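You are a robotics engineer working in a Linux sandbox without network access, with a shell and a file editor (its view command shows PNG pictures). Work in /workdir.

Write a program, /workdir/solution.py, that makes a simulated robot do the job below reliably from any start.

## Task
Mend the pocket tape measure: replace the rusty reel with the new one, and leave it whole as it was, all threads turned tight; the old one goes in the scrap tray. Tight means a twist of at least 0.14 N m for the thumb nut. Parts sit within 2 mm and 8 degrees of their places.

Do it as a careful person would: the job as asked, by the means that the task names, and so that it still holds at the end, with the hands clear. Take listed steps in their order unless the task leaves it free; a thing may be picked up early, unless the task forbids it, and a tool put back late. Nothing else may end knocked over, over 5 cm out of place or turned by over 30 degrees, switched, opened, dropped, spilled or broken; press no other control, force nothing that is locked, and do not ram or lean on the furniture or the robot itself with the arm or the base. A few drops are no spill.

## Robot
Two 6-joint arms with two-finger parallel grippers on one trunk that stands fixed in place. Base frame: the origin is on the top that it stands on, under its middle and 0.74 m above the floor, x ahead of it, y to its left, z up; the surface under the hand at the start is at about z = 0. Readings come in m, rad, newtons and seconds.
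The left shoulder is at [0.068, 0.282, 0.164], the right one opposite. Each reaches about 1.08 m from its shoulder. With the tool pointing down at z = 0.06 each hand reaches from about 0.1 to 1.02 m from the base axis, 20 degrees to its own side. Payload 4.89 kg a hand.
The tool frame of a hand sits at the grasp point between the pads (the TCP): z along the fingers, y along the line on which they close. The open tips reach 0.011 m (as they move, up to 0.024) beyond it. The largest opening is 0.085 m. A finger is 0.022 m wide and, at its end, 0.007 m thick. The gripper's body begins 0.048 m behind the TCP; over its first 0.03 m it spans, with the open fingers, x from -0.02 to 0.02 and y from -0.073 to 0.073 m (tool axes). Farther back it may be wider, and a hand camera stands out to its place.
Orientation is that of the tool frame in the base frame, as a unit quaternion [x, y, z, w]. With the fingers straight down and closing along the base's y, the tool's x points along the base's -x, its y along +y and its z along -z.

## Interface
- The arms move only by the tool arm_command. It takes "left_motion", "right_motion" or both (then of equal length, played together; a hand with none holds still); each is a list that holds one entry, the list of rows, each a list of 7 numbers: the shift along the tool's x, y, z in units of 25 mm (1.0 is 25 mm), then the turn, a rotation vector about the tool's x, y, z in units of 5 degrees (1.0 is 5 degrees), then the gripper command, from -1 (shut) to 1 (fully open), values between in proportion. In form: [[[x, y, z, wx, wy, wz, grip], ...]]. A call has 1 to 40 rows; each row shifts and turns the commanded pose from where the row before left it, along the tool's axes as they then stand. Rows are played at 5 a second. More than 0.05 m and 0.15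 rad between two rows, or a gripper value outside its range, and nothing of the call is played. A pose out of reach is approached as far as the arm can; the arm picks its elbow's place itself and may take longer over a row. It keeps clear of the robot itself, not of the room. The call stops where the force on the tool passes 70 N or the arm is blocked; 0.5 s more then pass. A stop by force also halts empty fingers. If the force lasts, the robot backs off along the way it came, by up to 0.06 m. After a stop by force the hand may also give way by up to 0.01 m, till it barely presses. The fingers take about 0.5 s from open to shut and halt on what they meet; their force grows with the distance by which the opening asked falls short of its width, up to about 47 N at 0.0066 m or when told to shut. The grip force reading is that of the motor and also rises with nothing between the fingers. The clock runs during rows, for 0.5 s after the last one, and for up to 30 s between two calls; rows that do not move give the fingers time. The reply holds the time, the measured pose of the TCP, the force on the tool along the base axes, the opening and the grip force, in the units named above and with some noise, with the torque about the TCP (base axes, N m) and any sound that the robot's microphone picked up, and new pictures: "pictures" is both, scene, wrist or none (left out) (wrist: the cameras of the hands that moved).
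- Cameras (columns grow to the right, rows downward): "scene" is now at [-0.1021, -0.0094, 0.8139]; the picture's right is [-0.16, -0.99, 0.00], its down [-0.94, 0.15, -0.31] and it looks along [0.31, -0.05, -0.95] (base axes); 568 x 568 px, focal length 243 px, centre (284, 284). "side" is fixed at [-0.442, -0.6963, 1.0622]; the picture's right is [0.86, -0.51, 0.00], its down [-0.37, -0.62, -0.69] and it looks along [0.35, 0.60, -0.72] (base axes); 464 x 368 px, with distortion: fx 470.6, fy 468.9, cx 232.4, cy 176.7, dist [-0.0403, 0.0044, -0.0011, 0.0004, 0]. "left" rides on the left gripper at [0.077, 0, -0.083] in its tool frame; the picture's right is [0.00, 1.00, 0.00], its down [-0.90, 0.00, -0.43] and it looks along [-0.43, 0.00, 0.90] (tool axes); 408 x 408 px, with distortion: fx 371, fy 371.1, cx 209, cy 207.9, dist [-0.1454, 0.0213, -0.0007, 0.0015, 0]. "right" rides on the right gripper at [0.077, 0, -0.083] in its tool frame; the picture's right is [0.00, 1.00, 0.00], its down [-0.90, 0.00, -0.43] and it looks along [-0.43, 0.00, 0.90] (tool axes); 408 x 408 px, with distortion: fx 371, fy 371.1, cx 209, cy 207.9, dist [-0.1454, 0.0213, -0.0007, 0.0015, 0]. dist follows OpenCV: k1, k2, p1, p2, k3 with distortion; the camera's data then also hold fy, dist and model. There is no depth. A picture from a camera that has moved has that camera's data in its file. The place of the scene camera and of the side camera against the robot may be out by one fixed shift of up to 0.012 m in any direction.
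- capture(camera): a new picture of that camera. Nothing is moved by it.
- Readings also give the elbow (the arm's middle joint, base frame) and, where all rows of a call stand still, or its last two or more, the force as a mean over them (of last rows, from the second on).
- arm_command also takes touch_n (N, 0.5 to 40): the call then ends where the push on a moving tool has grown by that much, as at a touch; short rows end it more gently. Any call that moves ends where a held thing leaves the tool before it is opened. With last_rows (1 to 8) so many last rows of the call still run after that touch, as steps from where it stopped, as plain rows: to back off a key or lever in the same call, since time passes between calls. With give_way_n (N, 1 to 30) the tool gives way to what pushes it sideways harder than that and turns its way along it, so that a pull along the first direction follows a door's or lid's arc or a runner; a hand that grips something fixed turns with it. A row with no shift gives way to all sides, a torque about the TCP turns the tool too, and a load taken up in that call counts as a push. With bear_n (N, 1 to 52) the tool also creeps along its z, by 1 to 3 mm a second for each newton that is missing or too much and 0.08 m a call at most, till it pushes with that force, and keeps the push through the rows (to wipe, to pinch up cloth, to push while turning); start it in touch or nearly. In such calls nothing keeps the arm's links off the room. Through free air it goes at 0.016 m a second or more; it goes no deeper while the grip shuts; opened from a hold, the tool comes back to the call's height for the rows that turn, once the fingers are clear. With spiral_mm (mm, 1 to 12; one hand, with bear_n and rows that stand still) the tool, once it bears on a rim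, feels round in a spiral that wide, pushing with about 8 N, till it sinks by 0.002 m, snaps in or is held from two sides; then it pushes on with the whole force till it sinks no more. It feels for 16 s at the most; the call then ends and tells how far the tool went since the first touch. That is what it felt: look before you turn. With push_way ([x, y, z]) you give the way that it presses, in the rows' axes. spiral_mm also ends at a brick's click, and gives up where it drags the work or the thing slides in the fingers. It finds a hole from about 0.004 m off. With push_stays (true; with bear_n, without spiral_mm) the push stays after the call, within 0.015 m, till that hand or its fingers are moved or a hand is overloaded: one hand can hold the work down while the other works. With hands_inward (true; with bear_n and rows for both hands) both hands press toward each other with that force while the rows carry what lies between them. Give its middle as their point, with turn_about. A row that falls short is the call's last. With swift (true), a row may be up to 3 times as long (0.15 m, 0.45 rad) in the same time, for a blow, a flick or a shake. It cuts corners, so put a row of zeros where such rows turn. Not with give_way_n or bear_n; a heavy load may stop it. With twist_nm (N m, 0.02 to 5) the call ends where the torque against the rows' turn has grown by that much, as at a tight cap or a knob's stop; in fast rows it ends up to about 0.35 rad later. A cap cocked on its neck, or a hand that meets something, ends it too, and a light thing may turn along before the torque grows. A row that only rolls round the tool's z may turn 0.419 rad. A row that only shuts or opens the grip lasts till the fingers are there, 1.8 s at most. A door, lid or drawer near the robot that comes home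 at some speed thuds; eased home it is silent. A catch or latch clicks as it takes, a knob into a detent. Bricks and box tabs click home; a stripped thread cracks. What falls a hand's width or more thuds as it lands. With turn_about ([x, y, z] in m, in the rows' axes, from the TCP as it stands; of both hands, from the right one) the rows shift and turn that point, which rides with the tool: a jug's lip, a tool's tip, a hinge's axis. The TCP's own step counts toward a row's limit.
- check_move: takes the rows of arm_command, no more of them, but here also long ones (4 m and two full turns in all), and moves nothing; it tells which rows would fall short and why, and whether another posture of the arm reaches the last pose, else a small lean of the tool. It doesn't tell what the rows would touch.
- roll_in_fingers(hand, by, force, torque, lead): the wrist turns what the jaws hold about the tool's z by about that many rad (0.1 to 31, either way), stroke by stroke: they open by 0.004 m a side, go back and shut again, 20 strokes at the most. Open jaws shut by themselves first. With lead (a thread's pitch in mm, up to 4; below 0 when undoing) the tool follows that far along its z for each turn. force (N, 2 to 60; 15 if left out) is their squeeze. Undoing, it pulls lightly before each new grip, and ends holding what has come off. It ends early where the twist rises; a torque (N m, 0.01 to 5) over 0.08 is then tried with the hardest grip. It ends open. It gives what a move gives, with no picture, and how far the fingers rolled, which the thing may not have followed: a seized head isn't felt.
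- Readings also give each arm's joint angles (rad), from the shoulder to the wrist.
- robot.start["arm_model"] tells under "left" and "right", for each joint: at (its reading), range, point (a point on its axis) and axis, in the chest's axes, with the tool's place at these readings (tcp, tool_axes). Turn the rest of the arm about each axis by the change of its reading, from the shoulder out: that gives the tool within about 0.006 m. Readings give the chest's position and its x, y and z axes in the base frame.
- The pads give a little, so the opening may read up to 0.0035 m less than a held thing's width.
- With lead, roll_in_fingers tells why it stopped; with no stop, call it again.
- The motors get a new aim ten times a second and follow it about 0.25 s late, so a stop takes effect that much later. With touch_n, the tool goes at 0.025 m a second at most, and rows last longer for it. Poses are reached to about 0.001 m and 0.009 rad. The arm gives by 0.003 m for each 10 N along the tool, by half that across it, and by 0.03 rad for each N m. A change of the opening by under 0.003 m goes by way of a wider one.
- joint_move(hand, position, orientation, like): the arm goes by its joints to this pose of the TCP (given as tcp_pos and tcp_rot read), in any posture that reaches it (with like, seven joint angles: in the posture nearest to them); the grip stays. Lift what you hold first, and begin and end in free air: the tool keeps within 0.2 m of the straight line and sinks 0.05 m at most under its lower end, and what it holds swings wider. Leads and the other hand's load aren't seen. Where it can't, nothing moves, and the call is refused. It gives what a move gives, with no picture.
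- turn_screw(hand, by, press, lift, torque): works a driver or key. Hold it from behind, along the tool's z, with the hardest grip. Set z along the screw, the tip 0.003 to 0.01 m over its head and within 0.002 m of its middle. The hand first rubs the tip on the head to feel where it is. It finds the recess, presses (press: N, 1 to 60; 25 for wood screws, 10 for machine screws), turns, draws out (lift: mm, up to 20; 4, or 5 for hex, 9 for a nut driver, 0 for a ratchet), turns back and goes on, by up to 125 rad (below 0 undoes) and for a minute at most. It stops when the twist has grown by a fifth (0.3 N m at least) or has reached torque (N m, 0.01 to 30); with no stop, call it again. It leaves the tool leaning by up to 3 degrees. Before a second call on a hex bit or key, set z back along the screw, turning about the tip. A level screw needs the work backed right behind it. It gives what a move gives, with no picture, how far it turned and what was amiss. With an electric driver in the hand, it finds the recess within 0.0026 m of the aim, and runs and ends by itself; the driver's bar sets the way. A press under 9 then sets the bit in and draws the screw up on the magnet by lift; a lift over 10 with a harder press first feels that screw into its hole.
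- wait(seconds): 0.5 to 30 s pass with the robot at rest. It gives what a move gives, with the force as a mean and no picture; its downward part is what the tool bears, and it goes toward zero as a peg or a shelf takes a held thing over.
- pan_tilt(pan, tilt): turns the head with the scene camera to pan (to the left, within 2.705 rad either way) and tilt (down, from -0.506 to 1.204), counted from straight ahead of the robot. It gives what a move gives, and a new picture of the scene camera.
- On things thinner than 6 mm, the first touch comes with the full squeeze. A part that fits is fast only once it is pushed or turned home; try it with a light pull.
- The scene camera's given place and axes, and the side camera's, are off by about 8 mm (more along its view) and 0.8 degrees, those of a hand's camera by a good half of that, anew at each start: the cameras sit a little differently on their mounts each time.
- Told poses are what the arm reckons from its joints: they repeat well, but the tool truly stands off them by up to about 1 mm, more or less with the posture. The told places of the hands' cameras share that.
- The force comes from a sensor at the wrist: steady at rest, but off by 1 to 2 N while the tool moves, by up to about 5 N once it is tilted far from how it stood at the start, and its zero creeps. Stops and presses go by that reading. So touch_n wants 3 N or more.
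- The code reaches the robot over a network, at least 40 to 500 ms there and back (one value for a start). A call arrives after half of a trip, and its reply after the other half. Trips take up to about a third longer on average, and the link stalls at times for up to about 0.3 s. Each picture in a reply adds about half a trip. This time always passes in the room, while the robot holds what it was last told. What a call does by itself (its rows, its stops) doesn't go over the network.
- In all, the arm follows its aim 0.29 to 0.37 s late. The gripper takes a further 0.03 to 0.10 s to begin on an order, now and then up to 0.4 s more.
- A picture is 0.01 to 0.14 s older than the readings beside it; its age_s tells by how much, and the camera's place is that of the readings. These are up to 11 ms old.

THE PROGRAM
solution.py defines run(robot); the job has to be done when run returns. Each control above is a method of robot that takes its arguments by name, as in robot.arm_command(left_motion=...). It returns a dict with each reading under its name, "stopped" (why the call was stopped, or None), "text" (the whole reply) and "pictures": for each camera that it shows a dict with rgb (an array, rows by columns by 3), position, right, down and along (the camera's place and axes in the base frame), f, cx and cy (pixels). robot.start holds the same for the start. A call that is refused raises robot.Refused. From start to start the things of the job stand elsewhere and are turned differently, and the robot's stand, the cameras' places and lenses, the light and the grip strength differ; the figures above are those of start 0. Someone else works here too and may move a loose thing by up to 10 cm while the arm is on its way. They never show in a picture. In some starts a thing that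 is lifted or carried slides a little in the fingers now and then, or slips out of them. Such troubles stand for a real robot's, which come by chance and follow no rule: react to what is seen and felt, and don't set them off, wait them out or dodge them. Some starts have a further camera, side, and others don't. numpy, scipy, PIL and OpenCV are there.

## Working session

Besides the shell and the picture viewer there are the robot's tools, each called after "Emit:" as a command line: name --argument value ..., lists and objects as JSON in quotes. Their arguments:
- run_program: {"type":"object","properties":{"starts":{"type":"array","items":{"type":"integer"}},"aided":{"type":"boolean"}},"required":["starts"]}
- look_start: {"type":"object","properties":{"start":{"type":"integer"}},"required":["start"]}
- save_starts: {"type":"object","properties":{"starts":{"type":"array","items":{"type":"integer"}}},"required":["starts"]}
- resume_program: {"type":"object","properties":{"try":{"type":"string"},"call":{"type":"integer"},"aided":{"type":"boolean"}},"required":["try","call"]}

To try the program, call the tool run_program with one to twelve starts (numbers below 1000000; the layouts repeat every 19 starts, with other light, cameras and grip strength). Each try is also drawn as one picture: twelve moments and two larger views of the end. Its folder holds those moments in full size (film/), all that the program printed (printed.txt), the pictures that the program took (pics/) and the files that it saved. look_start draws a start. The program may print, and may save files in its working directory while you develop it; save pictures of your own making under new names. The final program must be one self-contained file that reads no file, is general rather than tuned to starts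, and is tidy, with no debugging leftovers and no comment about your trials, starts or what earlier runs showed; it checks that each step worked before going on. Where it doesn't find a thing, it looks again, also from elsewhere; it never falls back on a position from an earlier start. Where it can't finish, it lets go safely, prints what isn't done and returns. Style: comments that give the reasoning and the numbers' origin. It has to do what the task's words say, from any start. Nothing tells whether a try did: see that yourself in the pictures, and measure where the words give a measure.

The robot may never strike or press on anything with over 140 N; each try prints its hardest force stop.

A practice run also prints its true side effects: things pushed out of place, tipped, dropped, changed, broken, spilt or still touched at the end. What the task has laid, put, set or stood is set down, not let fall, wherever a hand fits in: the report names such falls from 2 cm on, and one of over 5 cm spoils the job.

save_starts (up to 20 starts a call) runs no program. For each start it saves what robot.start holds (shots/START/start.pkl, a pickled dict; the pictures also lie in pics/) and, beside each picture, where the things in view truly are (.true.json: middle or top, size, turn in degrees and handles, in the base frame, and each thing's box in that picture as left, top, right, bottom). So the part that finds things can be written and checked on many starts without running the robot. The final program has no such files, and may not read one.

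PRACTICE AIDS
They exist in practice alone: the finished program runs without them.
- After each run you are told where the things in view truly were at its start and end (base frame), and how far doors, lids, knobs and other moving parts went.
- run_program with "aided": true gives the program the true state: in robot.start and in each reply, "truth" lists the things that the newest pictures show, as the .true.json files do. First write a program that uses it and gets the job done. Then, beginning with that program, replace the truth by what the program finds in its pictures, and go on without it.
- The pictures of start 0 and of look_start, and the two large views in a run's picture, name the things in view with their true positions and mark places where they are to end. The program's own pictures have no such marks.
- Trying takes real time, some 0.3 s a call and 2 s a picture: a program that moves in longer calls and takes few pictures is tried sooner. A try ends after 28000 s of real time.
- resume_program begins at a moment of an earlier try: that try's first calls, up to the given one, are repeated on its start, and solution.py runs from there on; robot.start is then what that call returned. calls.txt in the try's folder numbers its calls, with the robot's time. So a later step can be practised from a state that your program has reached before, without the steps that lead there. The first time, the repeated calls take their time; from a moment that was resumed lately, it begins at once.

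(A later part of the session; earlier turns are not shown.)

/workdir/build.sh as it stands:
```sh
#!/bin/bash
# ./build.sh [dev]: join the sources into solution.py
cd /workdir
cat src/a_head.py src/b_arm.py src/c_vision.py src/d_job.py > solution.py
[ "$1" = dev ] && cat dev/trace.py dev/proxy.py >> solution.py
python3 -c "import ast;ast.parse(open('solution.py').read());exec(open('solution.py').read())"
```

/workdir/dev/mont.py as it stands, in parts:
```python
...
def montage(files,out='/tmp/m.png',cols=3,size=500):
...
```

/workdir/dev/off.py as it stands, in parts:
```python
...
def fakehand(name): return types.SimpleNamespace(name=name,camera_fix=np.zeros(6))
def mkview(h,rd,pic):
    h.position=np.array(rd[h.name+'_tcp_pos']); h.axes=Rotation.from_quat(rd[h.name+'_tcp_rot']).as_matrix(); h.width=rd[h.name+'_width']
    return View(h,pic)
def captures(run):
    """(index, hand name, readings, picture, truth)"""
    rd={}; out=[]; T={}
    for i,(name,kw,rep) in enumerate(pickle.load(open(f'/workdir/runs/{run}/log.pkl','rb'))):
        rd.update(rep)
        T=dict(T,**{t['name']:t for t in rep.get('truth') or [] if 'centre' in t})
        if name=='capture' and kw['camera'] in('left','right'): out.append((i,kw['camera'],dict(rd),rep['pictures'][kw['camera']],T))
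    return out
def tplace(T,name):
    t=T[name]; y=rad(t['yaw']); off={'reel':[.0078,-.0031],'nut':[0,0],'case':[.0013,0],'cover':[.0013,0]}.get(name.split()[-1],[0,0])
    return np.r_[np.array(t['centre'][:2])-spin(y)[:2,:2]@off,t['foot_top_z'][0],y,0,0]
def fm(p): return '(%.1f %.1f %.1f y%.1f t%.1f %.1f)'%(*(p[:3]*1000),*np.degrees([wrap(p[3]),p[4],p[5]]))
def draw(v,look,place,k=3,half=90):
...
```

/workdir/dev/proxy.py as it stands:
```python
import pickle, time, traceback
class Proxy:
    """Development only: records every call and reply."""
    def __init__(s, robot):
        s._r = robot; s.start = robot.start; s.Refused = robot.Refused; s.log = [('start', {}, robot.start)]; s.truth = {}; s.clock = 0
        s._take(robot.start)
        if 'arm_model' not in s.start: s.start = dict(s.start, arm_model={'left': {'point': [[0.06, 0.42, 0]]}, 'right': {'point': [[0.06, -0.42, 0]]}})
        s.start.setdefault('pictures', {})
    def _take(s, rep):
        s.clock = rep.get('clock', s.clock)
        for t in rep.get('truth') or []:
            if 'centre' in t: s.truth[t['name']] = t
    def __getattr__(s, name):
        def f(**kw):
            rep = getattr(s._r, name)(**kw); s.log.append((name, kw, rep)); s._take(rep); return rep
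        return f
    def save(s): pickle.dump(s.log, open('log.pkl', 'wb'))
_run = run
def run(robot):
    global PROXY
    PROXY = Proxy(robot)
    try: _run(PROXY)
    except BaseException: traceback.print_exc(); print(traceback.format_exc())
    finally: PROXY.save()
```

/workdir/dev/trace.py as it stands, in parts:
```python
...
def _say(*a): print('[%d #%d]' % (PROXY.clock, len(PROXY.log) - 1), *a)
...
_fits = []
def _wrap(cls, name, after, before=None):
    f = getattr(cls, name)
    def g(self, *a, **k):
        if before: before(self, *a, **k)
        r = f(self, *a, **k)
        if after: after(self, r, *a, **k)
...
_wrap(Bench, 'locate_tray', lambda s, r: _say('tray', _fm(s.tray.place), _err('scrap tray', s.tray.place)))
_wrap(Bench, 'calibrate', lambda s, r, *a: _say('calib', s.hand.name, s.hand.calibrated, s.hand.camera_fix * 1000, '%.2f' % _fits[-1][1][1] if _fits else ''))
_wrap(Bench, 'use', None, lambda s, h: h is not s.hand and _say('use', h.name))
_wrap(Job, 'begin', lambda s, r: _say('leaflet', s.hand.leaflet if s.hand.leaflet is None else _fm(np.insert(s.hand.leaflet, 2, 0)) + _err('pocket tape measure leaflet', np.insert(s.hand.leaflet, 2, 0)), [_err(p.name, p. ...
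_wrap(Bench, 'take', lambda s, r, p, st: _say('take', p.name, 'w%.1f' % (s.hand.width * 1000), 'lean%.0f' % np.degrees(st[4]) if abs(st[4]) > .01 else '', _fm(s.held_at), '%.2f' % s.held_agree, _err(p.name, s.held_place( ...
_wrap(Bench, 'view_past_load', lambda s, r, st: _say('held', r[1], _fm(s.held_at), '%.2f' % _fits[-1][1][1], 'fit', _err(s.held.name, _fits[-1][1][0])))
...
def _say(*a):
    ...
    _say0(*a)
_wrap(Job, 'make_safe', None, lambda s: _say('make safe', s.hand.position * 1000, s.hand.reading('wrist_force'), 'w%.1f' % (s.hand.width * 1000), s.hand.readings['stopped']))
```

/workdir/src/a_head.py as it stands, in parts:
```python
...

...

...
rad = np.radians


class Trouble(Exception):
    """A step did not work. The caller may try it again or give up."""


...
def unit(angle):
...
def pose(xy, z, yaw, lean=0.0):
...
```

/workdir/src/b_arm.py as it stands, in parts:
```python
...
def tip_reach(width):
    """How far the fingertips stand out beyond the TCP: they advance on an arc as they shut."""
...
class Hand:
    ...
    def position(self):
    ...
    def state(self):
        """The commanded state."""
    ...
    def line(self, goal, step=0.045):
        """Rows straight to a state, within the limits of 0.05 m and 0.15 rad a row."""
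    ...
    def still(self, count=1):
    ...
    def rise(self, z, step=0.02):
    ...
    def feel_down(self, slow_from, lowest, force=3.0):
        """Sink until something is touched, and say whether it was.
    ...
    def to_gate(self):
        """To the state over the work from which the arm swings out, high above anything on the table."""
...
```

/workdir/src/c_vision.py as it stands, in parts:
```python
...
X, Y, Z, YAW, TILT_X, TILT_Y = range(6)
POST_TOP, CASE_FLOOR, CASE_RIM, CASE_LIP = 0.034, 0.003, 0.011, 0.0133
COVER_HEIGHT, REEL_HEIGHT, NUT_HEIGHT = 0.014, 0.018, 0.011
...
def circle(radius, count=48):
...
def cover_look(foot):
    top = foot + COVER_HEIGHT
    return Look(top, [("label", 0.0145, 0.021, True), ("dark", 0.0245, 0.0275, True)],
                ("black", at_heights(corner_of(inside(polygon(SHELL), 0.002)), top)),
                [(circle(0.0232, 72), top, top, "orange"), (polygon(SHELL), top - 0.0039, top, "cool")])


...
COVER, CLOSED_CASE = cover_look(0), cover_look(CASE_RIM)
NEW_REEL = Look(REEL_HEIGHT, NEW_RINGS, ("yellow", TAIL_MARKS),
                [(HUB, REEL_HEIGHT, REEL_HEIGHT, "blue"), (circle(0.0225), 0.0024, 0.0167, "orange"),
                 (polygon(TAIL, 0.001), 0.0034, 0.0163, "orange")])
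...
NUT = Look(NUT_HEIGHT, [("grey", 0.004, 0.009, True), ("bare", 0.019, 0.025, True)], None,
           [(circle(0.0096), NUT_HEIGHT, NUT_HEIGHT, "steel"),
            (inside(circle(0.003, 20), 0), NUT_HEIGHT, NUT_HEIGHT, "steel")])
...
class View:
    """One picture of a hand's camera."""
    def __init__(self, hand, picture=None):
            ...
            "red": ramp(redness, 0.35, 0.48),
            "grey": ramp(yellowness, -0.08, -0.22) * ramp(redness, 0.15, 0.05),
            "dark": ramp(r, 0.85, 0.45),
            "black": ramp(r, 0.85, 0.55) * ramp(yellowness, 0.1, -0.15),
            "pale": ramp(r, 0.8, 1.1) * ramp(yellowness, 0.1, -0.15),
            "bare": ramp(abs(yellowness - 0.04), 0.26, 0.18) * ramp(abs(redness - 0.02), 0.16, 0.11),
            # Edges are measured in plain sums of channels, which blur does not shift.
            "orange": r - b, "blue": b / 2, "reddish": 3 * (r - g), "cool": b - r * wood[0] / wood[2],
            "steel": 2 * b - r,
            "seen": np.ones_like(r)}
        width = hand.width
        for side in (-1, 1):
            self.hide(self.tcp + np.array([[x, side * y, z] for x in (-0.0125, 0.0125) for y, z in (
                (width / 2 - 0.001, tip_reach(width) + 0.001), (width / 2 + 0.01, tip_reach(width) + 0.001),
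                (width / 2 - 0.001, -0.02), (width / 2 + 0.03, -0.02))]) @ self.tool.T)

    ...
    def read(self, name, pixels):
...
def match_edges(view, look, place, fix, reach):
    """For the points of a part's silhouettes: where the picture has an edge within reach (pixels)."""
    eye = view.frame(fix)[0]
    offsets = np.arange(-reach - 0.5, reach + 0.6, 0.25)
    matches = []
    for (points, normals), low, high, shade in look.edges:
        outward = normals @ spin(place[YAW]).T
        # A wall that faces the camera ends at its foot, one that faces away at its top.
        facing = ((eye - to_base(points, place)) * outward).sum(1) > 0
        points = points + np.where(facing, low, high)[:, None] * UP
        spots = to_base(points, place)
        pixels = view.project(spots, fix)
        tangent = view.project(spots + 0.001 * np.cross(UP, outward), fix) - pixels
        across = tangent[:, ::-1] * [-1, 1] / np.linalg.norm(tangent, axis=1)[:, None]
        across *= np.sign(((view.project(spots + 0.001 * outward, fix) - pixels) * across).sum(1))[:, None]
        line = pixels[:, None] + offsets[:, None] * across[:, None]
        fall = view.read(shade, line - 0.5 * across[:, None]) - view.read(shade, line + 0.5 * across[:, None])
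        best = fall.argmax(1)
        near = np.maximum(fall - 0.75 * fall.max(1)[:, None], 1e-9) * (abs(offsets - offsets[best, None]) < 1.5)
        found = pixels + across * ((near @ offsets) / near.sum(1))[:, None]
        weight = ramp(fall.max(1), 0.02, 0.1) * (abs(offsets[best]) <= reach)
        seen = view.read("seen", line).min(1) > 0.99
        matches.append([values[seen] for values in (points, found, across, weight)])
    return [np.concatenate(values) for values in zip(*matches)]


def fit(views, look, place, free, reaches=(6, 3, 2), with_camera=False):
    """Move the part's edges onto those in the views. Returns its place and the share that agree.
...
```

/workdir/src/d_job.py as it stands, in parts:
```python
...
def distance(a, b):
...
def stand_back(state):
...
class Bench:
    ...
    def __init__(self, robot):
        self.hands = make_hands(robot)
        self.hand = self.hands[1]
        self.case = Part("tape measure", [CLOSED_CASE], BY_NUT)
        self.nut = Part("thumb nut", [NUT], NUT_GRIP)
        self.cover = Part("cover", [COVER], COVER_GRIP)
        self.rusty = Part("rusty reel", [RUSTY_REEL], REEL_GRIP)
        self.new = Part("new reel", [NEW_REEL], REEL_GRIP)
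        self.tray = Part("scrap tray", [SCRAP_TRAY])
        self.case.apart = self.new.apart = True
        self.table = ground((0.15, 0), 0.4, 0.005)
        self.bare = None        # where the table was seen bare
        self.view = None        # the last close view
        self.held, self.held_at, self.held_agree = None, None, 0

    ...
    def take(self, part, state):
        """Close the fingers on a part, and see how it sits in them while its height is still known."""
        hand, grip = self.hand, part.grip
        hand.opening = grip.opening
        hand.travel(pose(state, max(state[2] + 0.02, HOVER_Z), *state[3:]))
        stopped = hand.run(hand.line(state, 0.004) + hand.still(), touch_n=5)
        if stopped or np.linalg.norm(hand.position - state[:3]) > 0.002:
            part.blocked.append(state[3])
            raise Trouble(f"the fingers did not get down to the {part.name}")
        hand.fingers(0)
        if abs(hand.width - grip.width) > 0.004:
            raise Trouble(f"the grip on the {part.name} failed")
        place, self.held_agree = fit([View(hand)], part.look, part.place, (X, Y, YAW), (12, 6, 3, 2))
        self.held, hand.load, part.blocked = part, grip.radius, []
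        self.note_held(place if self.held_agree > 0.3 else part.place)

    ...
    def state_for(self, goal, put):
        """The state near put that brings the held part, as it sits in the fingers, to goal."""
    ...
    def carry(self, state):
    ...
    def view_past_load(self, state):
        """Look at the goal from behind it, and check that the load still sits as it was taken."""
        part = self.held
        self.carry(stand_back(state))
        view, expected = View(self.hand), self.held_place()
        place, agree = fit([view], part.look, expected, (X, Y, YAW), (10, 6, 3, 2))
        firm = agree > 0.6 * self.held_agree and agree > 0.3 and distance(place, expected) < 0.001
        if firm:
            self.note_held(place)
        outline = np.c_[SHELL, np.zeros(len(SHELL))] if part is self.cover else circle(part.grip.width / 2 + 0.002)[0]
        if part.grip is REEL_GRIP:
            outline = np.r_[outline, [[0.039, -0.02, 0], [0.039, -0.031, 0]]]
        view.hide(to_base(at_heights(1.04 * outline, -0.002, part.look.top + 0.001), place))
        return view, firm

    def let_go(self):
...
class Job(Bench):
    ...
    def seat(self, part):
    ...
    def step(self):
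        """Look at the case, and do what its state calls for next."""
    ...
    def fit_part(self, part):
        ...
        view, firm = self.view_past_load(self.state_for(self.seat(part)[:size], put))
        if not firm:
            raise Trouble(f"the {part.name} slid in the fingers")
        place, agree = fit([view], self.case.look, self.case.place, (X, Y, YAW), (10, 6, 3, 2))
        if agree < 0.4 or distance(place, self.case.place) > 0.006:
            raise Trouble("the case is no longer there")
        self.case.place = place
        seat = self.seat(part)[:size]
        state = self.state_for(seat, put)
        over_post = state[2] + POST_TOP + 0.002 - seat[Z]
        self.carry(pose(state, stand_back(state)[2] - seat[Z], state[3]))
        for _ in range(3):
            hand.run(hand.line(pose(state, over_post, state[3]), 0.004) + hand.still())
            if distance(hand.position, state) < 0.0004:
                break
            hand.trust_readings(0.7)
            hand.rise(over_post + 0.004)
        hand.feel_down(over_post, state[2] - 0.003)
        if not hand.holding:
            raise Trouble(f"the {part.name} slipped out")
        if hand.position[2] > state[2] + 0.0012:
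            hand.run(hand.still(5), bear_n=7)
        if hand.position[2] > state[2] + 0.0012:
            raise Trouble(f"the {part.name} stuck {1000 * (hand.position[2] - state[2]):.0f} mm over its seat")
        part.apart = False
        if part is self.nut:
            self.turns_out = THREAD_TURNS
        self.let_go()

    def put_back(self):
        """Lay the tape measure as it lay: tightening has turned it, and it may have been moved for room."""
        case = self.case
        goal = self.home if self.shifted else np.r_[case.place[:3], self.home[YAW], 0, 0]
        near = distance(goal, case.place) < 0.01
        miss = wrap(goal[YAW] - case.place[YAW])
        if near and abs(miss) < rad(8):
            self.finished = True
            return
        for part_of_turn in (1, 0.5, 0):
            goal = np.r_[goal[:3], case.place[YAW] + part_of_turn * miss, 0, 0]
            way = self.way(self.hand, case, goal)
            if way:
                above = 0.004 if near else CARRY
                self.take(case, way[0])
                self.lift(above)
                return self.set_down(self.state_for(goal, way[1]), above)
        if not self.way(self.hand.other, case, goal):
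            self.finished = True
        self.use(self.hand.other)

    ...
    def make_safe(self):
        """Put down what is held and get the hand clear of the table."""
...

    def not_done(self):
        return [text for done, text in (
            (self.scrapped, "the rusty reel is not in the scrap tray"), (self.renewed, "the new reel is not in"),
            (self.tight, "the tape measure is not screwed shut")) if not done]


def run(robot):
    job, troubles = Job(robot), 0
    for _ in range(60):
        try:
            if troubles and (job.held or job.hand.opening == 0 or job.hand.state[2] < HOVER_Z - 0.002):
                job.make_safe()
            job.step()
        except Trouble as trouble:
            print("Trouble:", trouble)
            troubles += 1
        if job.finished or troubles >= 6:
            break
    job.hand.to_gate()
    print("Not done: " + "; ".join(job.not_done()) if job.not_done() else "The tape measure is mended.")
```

View /tmp/m.png

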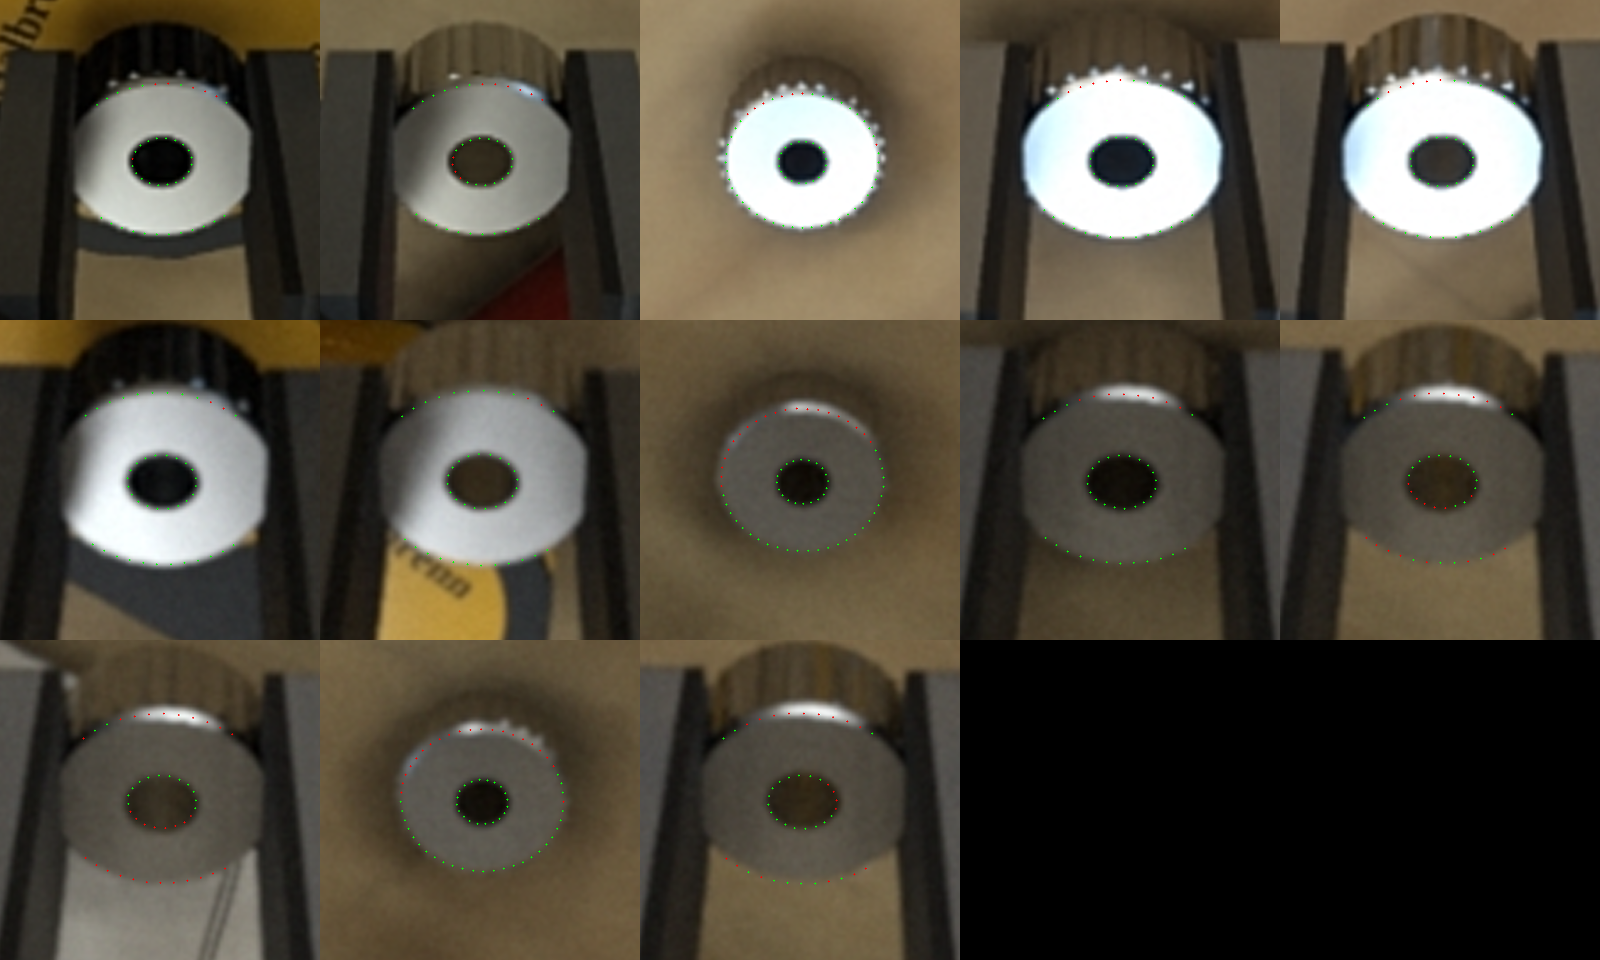

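```bash
cd /workdir && python3 - <<'E'
p='src/c_vision.py'; s=open(p).read()
s=s.replace('''[(circle(0.0096), NUT_HEIGHT, NUT_HEIGHT, "steel"),''','''[(circle(0.0096), NUT_HEIGHT, NUT_HEIGHT, "steel dull"),''')
s=s.replace('''"steel": 2 * b - r,
''','''"steel": 2 * b - r, "dull": -r,
''')
s=s.replace('''        fall = view.read(shade, line - 0.5 * across[:, None]) - view.read(shade, line + 0.5 * across[:, None])
''','''        fall = np.max([view.read(shade, line - 0.5 * across[:, None]) - view.read(shade, line + 0.5 * across[:, None])
                       for shade in shades.split()], 0)
''').replace("low, high, shade in look.edges","low, high, shades in look.edges")
open(p,'w').write(s)
E
cat > /tmp/t8.py <<'E'
exec(open('/workdir/dev/off.py').read())
FIX={('013_start4','left'):[-1.,-4.6,-1.1,-0.8,3.3,14.5],('013_start4','right'):[-3.1,-5.7,-7.7,-3.,2.2,10.4],('013_start9','right'):[1.2,-4.1,9.8,-7.5,3.4,-25.]}
ims=[]
for run,idx,name,look in (('013_start4',(74,79,225,229,232),'thumb nut',NUT),('013_start9',(74,79,160,164,167,169,214,221),'thumb nut',NUT),
   ('013_start4',(153,157,160),'tape measure cover',COVER),('013_start9',(140,144,147),'tape measure cover',COVER),('013_start4',(137,141,144),'new reel',NEW_REEL),('013_start9',(122,126,129),'new reel',NEW_REEL)):
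  for i,n,rd,pic,T in captures(run):
    if i in idx:
        h=fakehand(n); h.camera_fix=np.array(FIX[run,n])/1000
        v=mkview(h,rd,pic); t=tplace(T,name)
        p,a=fit([v],look,t,(X,Y,YAW),(10,6,3,2)); q,b=fit([v],look,p,(X,Y,Z,YAW),(3,2))
        print(run,i,name,fm(p-t),'%.2f'%a,fm(q-t),'%.2f'%b)
        if look is not NUT: ims.append(draw(v,look,p,3,110))
montage(ims,cols=4,size=440)
E
python3 /tmp/t8.py
```

```text
013_start4 74 thumb nut (0.6 0.9 0.0 y0.0 t0.0 0.0) 0.89 (1.7 1.4 1.3 y-0.0 t0.0 0.0) 0.91
013_start4 79 thumb nut (0.8 0.8 0.0 y0.0 t0.0 0.0) 0.77 (3.4 2.5 3.4 y-0.1 t0.0 0.0) 0.81
013_start4 225 thumb nut (-0.5 0.4 0.0 y-0.0 t0.0 0.0) 0.93 (-1.1 1.0 1.5 y-0.0 t0.0 0.0) 0.97
013_start4 229 thumb nut (0.5 0.3 0.0 y0.0 t0.0 0.0) 0.89 (0.1 0.7 0.7 y-0.1 t0.0 0.0) 0.89
013_start4 232 thumb nut (0.3 -0.5 0.0 y0.0 t0.0 0.0) 0.89 (0.1 -0.3 0.4 y-0.0 t0.0 0.0) 0.89
013_start9 74 thumb nut (-0.5 0.1 0.0 y-0.0 t0.0 0.0) 0.95 (0.4 0.5 1.1 y0.0 t0.0 0.0) 0.95
013_start9 79 thumb nut (0.5 -0.3 0.0 y-0.1 t0.0 0.0) 0.98 (0.5 -0.2 -0.0 y-0.2 t0.0 0.0) 0.98
013_start9 160 thumb nut (-1.1 -0.5 0.0 y0.0 t0.0 0.0) 0.69 (-3.8 -2.3 5.1 y-0.1 t0.0 0.0) 0.85
013_start9 164 thumb nut (-1.4 -0.4 0.0 y0.0 t0.0 0.0) 0.80 (-2.6 -1.0 1.6 y-0.4 t0.0 0.0) 0.77
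013_start9 167 thumb nut (-1.0 0.1 0.0 y-0.0 t0.0 0.0) 0.53 (-5.6 -2.5 6.5 y-0.3 t0.0 0.0) 0.65
013_start9 169 thumb nut (-1.7 -0.8 0.0 y0.0 t0.0 0.0) 0.51 (-4.2 -2.0 3.2 y-0.4 t0.0 0.0) 0.70
013_start9 214 thumb nut (-0.9 -0.4 0.0 y0.0 t0.0 0.0) 0.69 (-3.8 -2.0 5.2 y-0.1 t0.0 0.0) 0.85
013_start9 221 thumb nut (-1.7 -0.3 0.0 y-0.0 t0.0 0.0) 0.54 (-6.0 -2.5 5.9 y-0.3 t0.0 0.0) 0.69
013_start4 153 tape measure cover (1.1 -0.3 0.0 y-0.4 t0.0 0.0) 0.62 (0.5 0.2 2.3 y1.9 t0.0 0.0) 0.68
013_start4 157 tape measure cover (0.6 -0.6 0.0 y-0.9 t0.0 0.0) 0.48 (0.5 -0.5 0.1 y-0.9 t0.0 0.0) 0.45
013_start4 160 tape measure cover (0.0 -0.5 0.0 y-0.8 t0.0 0.0) 0.37 (-0.2 -0.1 0.4 y-1.1 t0.0 0.0) 0.41
013_start9 140 tape measure cover (-0.7 0.1 0.0 y0.0 t0.0 0.0) 0.99 (-0.8 0.0 0.3 y0.1 t0.0 0.0) 0.99
013_start9 144 tape measure cover (-1.0 -0.4 0.0 y0.4 t0.0 0.0) 0.95 (-1.2 -0.5 0.4 y0.4 t0.0 0.0) 0.93
013_start9 147 tape measure cover (-0.1 -0.1 0.0 y0.3 t0.0 0.0) 0.87 (-0.2 -0.1 0.3 y0.4 t0.0 0.0) 0.88
013_start4 137 new reel (-0.4 -0.2 0.0 y-0.3 t0.0 0.0) 0.68 (0.2 -0.0 1.0 y-0.1 t0.0 0.0) 0.75
013_start4 141 new reel (-0.1 -0.2 0.0 y0.1 t0.0 0.0) 0.48 (0.1 -1.9 -1.7 y-0.3 t0.0 0.0) 0.62
013_start4 144 new reel (-0.4 0.1 0.0 y0.2 t0.0 0.0) 0.60 (-0.4 0.3 0.2 y0.3 t0.0 0.0) 0.61
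013_start9 122 new reel (-1.3 -0.7 0.0 y-0.4 t0.0 0.0) 0.67 (-2.2 -1.1 1.5 y0.4 t0.0 0.0) 0.80
013_start9 126 new reel (-2.0 0.1 0.0 y0.4 t0.0 0.0) 0.77 (-2.6 0.3 0.7 y0.9 t0.0 0.0) 0.80
013_start9 129 new reel (-0.9 -0.8 0.0 y-0.5 t0.0 0.0) 0.73 (-1.4 -1.0 0.5 y-0.1 t0.0 0.0) 0.74
```

View /tmp/m.png

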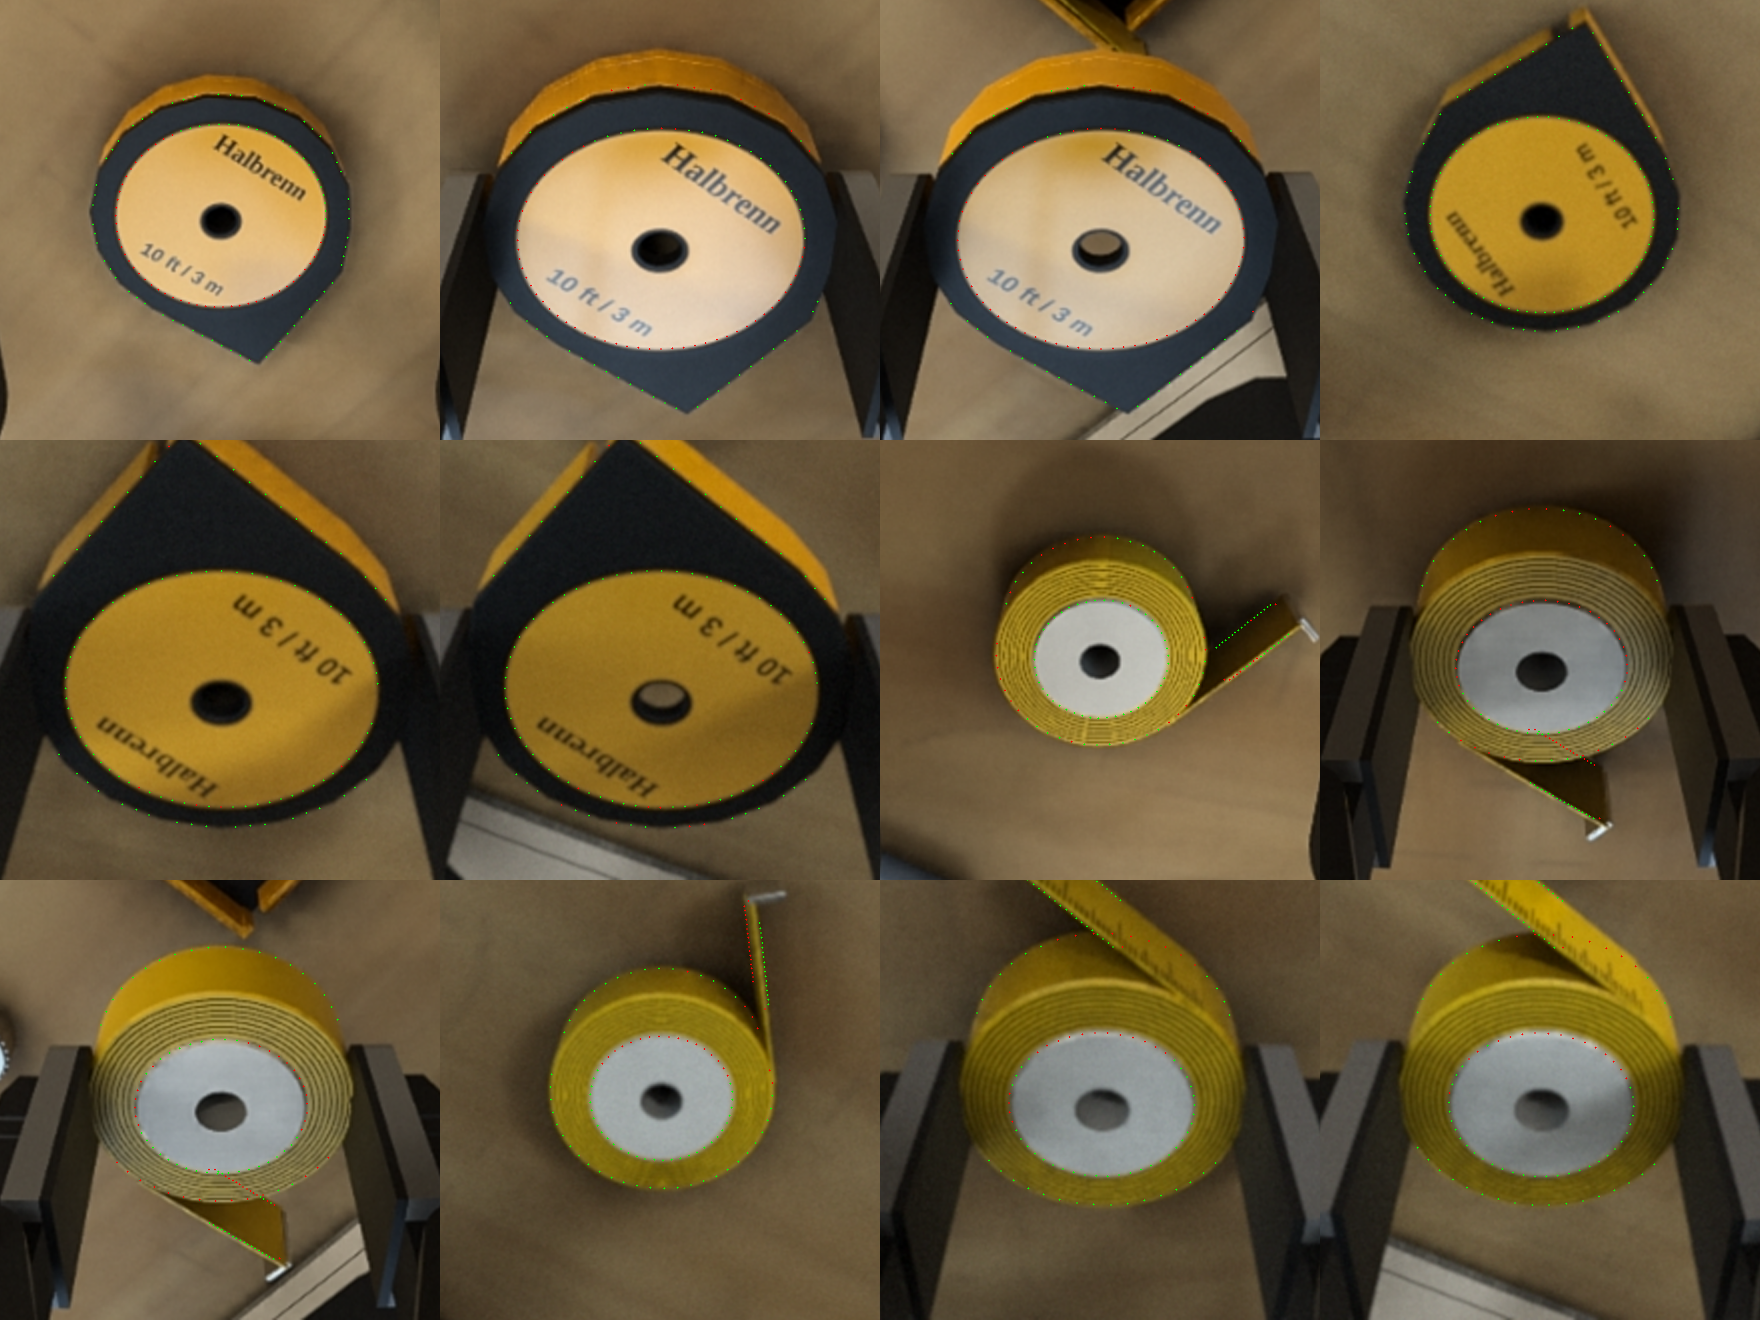

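```bash
cd /workdir && python3 - <<'E'
p='src/c_vision.py'; s=open(p).read()
s=s.replace('''(circle(0.0232, 72), top, top, "orange")''','''(circle(0.0232, 72), top, top, "bright")''')
s=s.replace('''"steel": 2 * b - r, "dull": -r,''','''"steel": 2 * b - r, "bright": r, "dull": -r,''')
open(p,'w').write(s)
p='src/d_job.py'; s=open(p).read()
s=s.replace('''firm = agree > 0.6 * self.held_agree and agree > 0.3 and distance(place, expected) < 0.001''','''firm = agree > 0.25 and distance(place, expected) < 0.001''')
s=s.replace('''        place, self.held_agree = fit([View(hand)], part.look, part.place, (X, Y, YAW), (12, 6, 3, 2))''','''        place, agree = fit([View(hand)], part.look, part.place, (X, Y, YAW), (12, 6, 3, 2))''')
s=s.replace("place if self.held_agree > 0.3 else","place if agree > 0.3 else")
s=s.replace("self.held, self.held_at, self.held_agree = None, None, 0","self.held, self.held_at = None, None")
a=s.index("        state = self.state_for(seat, put)\n"); b=s.index("        part.apart = False\n        if part is self.nut")
s=s[:a]+'''        state = self.state_for(seat, put)
        self.carry(pose(state, stand_back(state)[2] - seat[Z], state[3]))
        self.lower_to_seat(state, state[2] + POST_TOP + 0.002 - seat[Z])
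'''+s[b:]
s=s.replace('''    def put_back(self):''','''    def lower_to_seat(self, state, over_post):
        """The cover has less play on the lip than the arm has in its joints. A part that rests too high
        is lifted and tried again a little to a side, in a widening spiral."""
        hand, part, start = self.hand, self.held, over_post
        for attempt in range(12):
            aim = pose(state[:3] + 0.0003 * np.sqrt(attempt) * unit(2.4 * attempt), start,
                       state[3] + rad(1) * (0, 1, -1)[attempt % 3])
            hand.rise(start)
            hand.run(hand.line(aim, 0.004) + hand.still())
            touched = hand.feel_down(start, state[2] - 0.004)
            if touched and hand.position[2] > state[2] + 0.0012:
                hand.run(hand.still(5), bear_n=6)
            gap = hand.position[2] - state[2]
            if not hand.holding:
                raise Trouble(f"the {part.name} slipped out")
            if not touched or gap < -0.002:
                raise Trouble(f"the {part.name} did not meet its seat")
            if gap < 0.0012:
                return
            start = hand.position[2] + 0.002
        raise Trouble(f"the {part.name} stuck {1000 * gap:.0f} mm over its seat")

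    def put_back(self):''')
a=s.index("def run(robot):")
s=s[:a]+'''def run(robot):
    job, troubles = Job(robot), 0
    for _ in range(80):
        try:
            job.make_safe()
            job.step()
            troubles = 0
        except Trouble as trouble:
            print("Trouble:", trouble)
            troubles += 1
        if job.finished or troubles >= 8:
            break
    job.withdraw()
    print("Not done: " + "; ".join(job.not_done()) if job.not_done() else "The tape measure is mended.")
'''
s=s.replace('''    def not_done(self):''','''    def withdraw(self):
        try:
            self.make_safe()
        except Trouble:
            self.hand.feel_down(self.hand.state[2], tip_reach(0))
            self.let_go()
        try:
            self.hand.to_gate()
        except Trouble as trouble:
            print("Trouble:", trouble)

    def not_done(self):''')
open(p,'w').write(s)
p='dev/trace.py'; s=open(p).read()
s=s.replace("'%.2f' % s.held_agree","'%.2f' % _fits[-1][1][1]")
s=s.replace("lambda s: _say('make safe'","lambda s: (s.held or s.hand.opening == 0 or s.hand.state[2] < .07) and _say('make safe'")
s+='''_wrap(Job, 'lower_to_seat', lambda s, r, st, o: _say('seated after %d calls, gap %.1f' % (len(PROXY.log) - _n[0], (s.hand.position[2] - st[2]) * 1000)), lambda s, *a: _n.__setitem__(0, len(PROXY.log)))
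_n = [0]
'''
open(p,'w').write(s)
E
python3 /tmp/t8.py | grep cover; ./build.sh dev
```

```text
013_start4 153 tape measure cover (1.1 -0.3 0.0 y-0.3 t0.0 0.0) 1.00 (1.2 -0.4 -0.1 y-0.4 t0.0 0.0) 1.00
013_start4 157 tape measure cover (0.7 -0.9 0.0 y-0.1 t0.0 0.0) 0.98 (0.8 -1.0 -0.2 y-0.3 t0.0 0.0) 1.00
013_start4 160 tape measure cover (0.2 -0.8 0.0 y-0.5 t0.0 0.0) 1.00 (0.1 -0.7 0.1 y-0.4 t0.0 0.0) 1.00
013_start9 140 tape measure cover (-0.7 0.1 0.0 y0.0 t0.0 0.0) 0.99 (-0.8 0.0 0.3 y0.1 t0.0 0.0) 0.99
013_start9 144 tape measure cover (-1.0 -0.4 0.0 y0.4 t0.0 0.0) 0.99 (-1.1 -0.4 0.2 y0.4 t0.0 0.0) 0.98
013_start9 147 tape measure cover (-0.0 -0.0 0.0 y0.3 t0.0 0.0) 0.96 (-0.1 -0.1 0.2 y0.4 t0.0 0.0) 0.91
```

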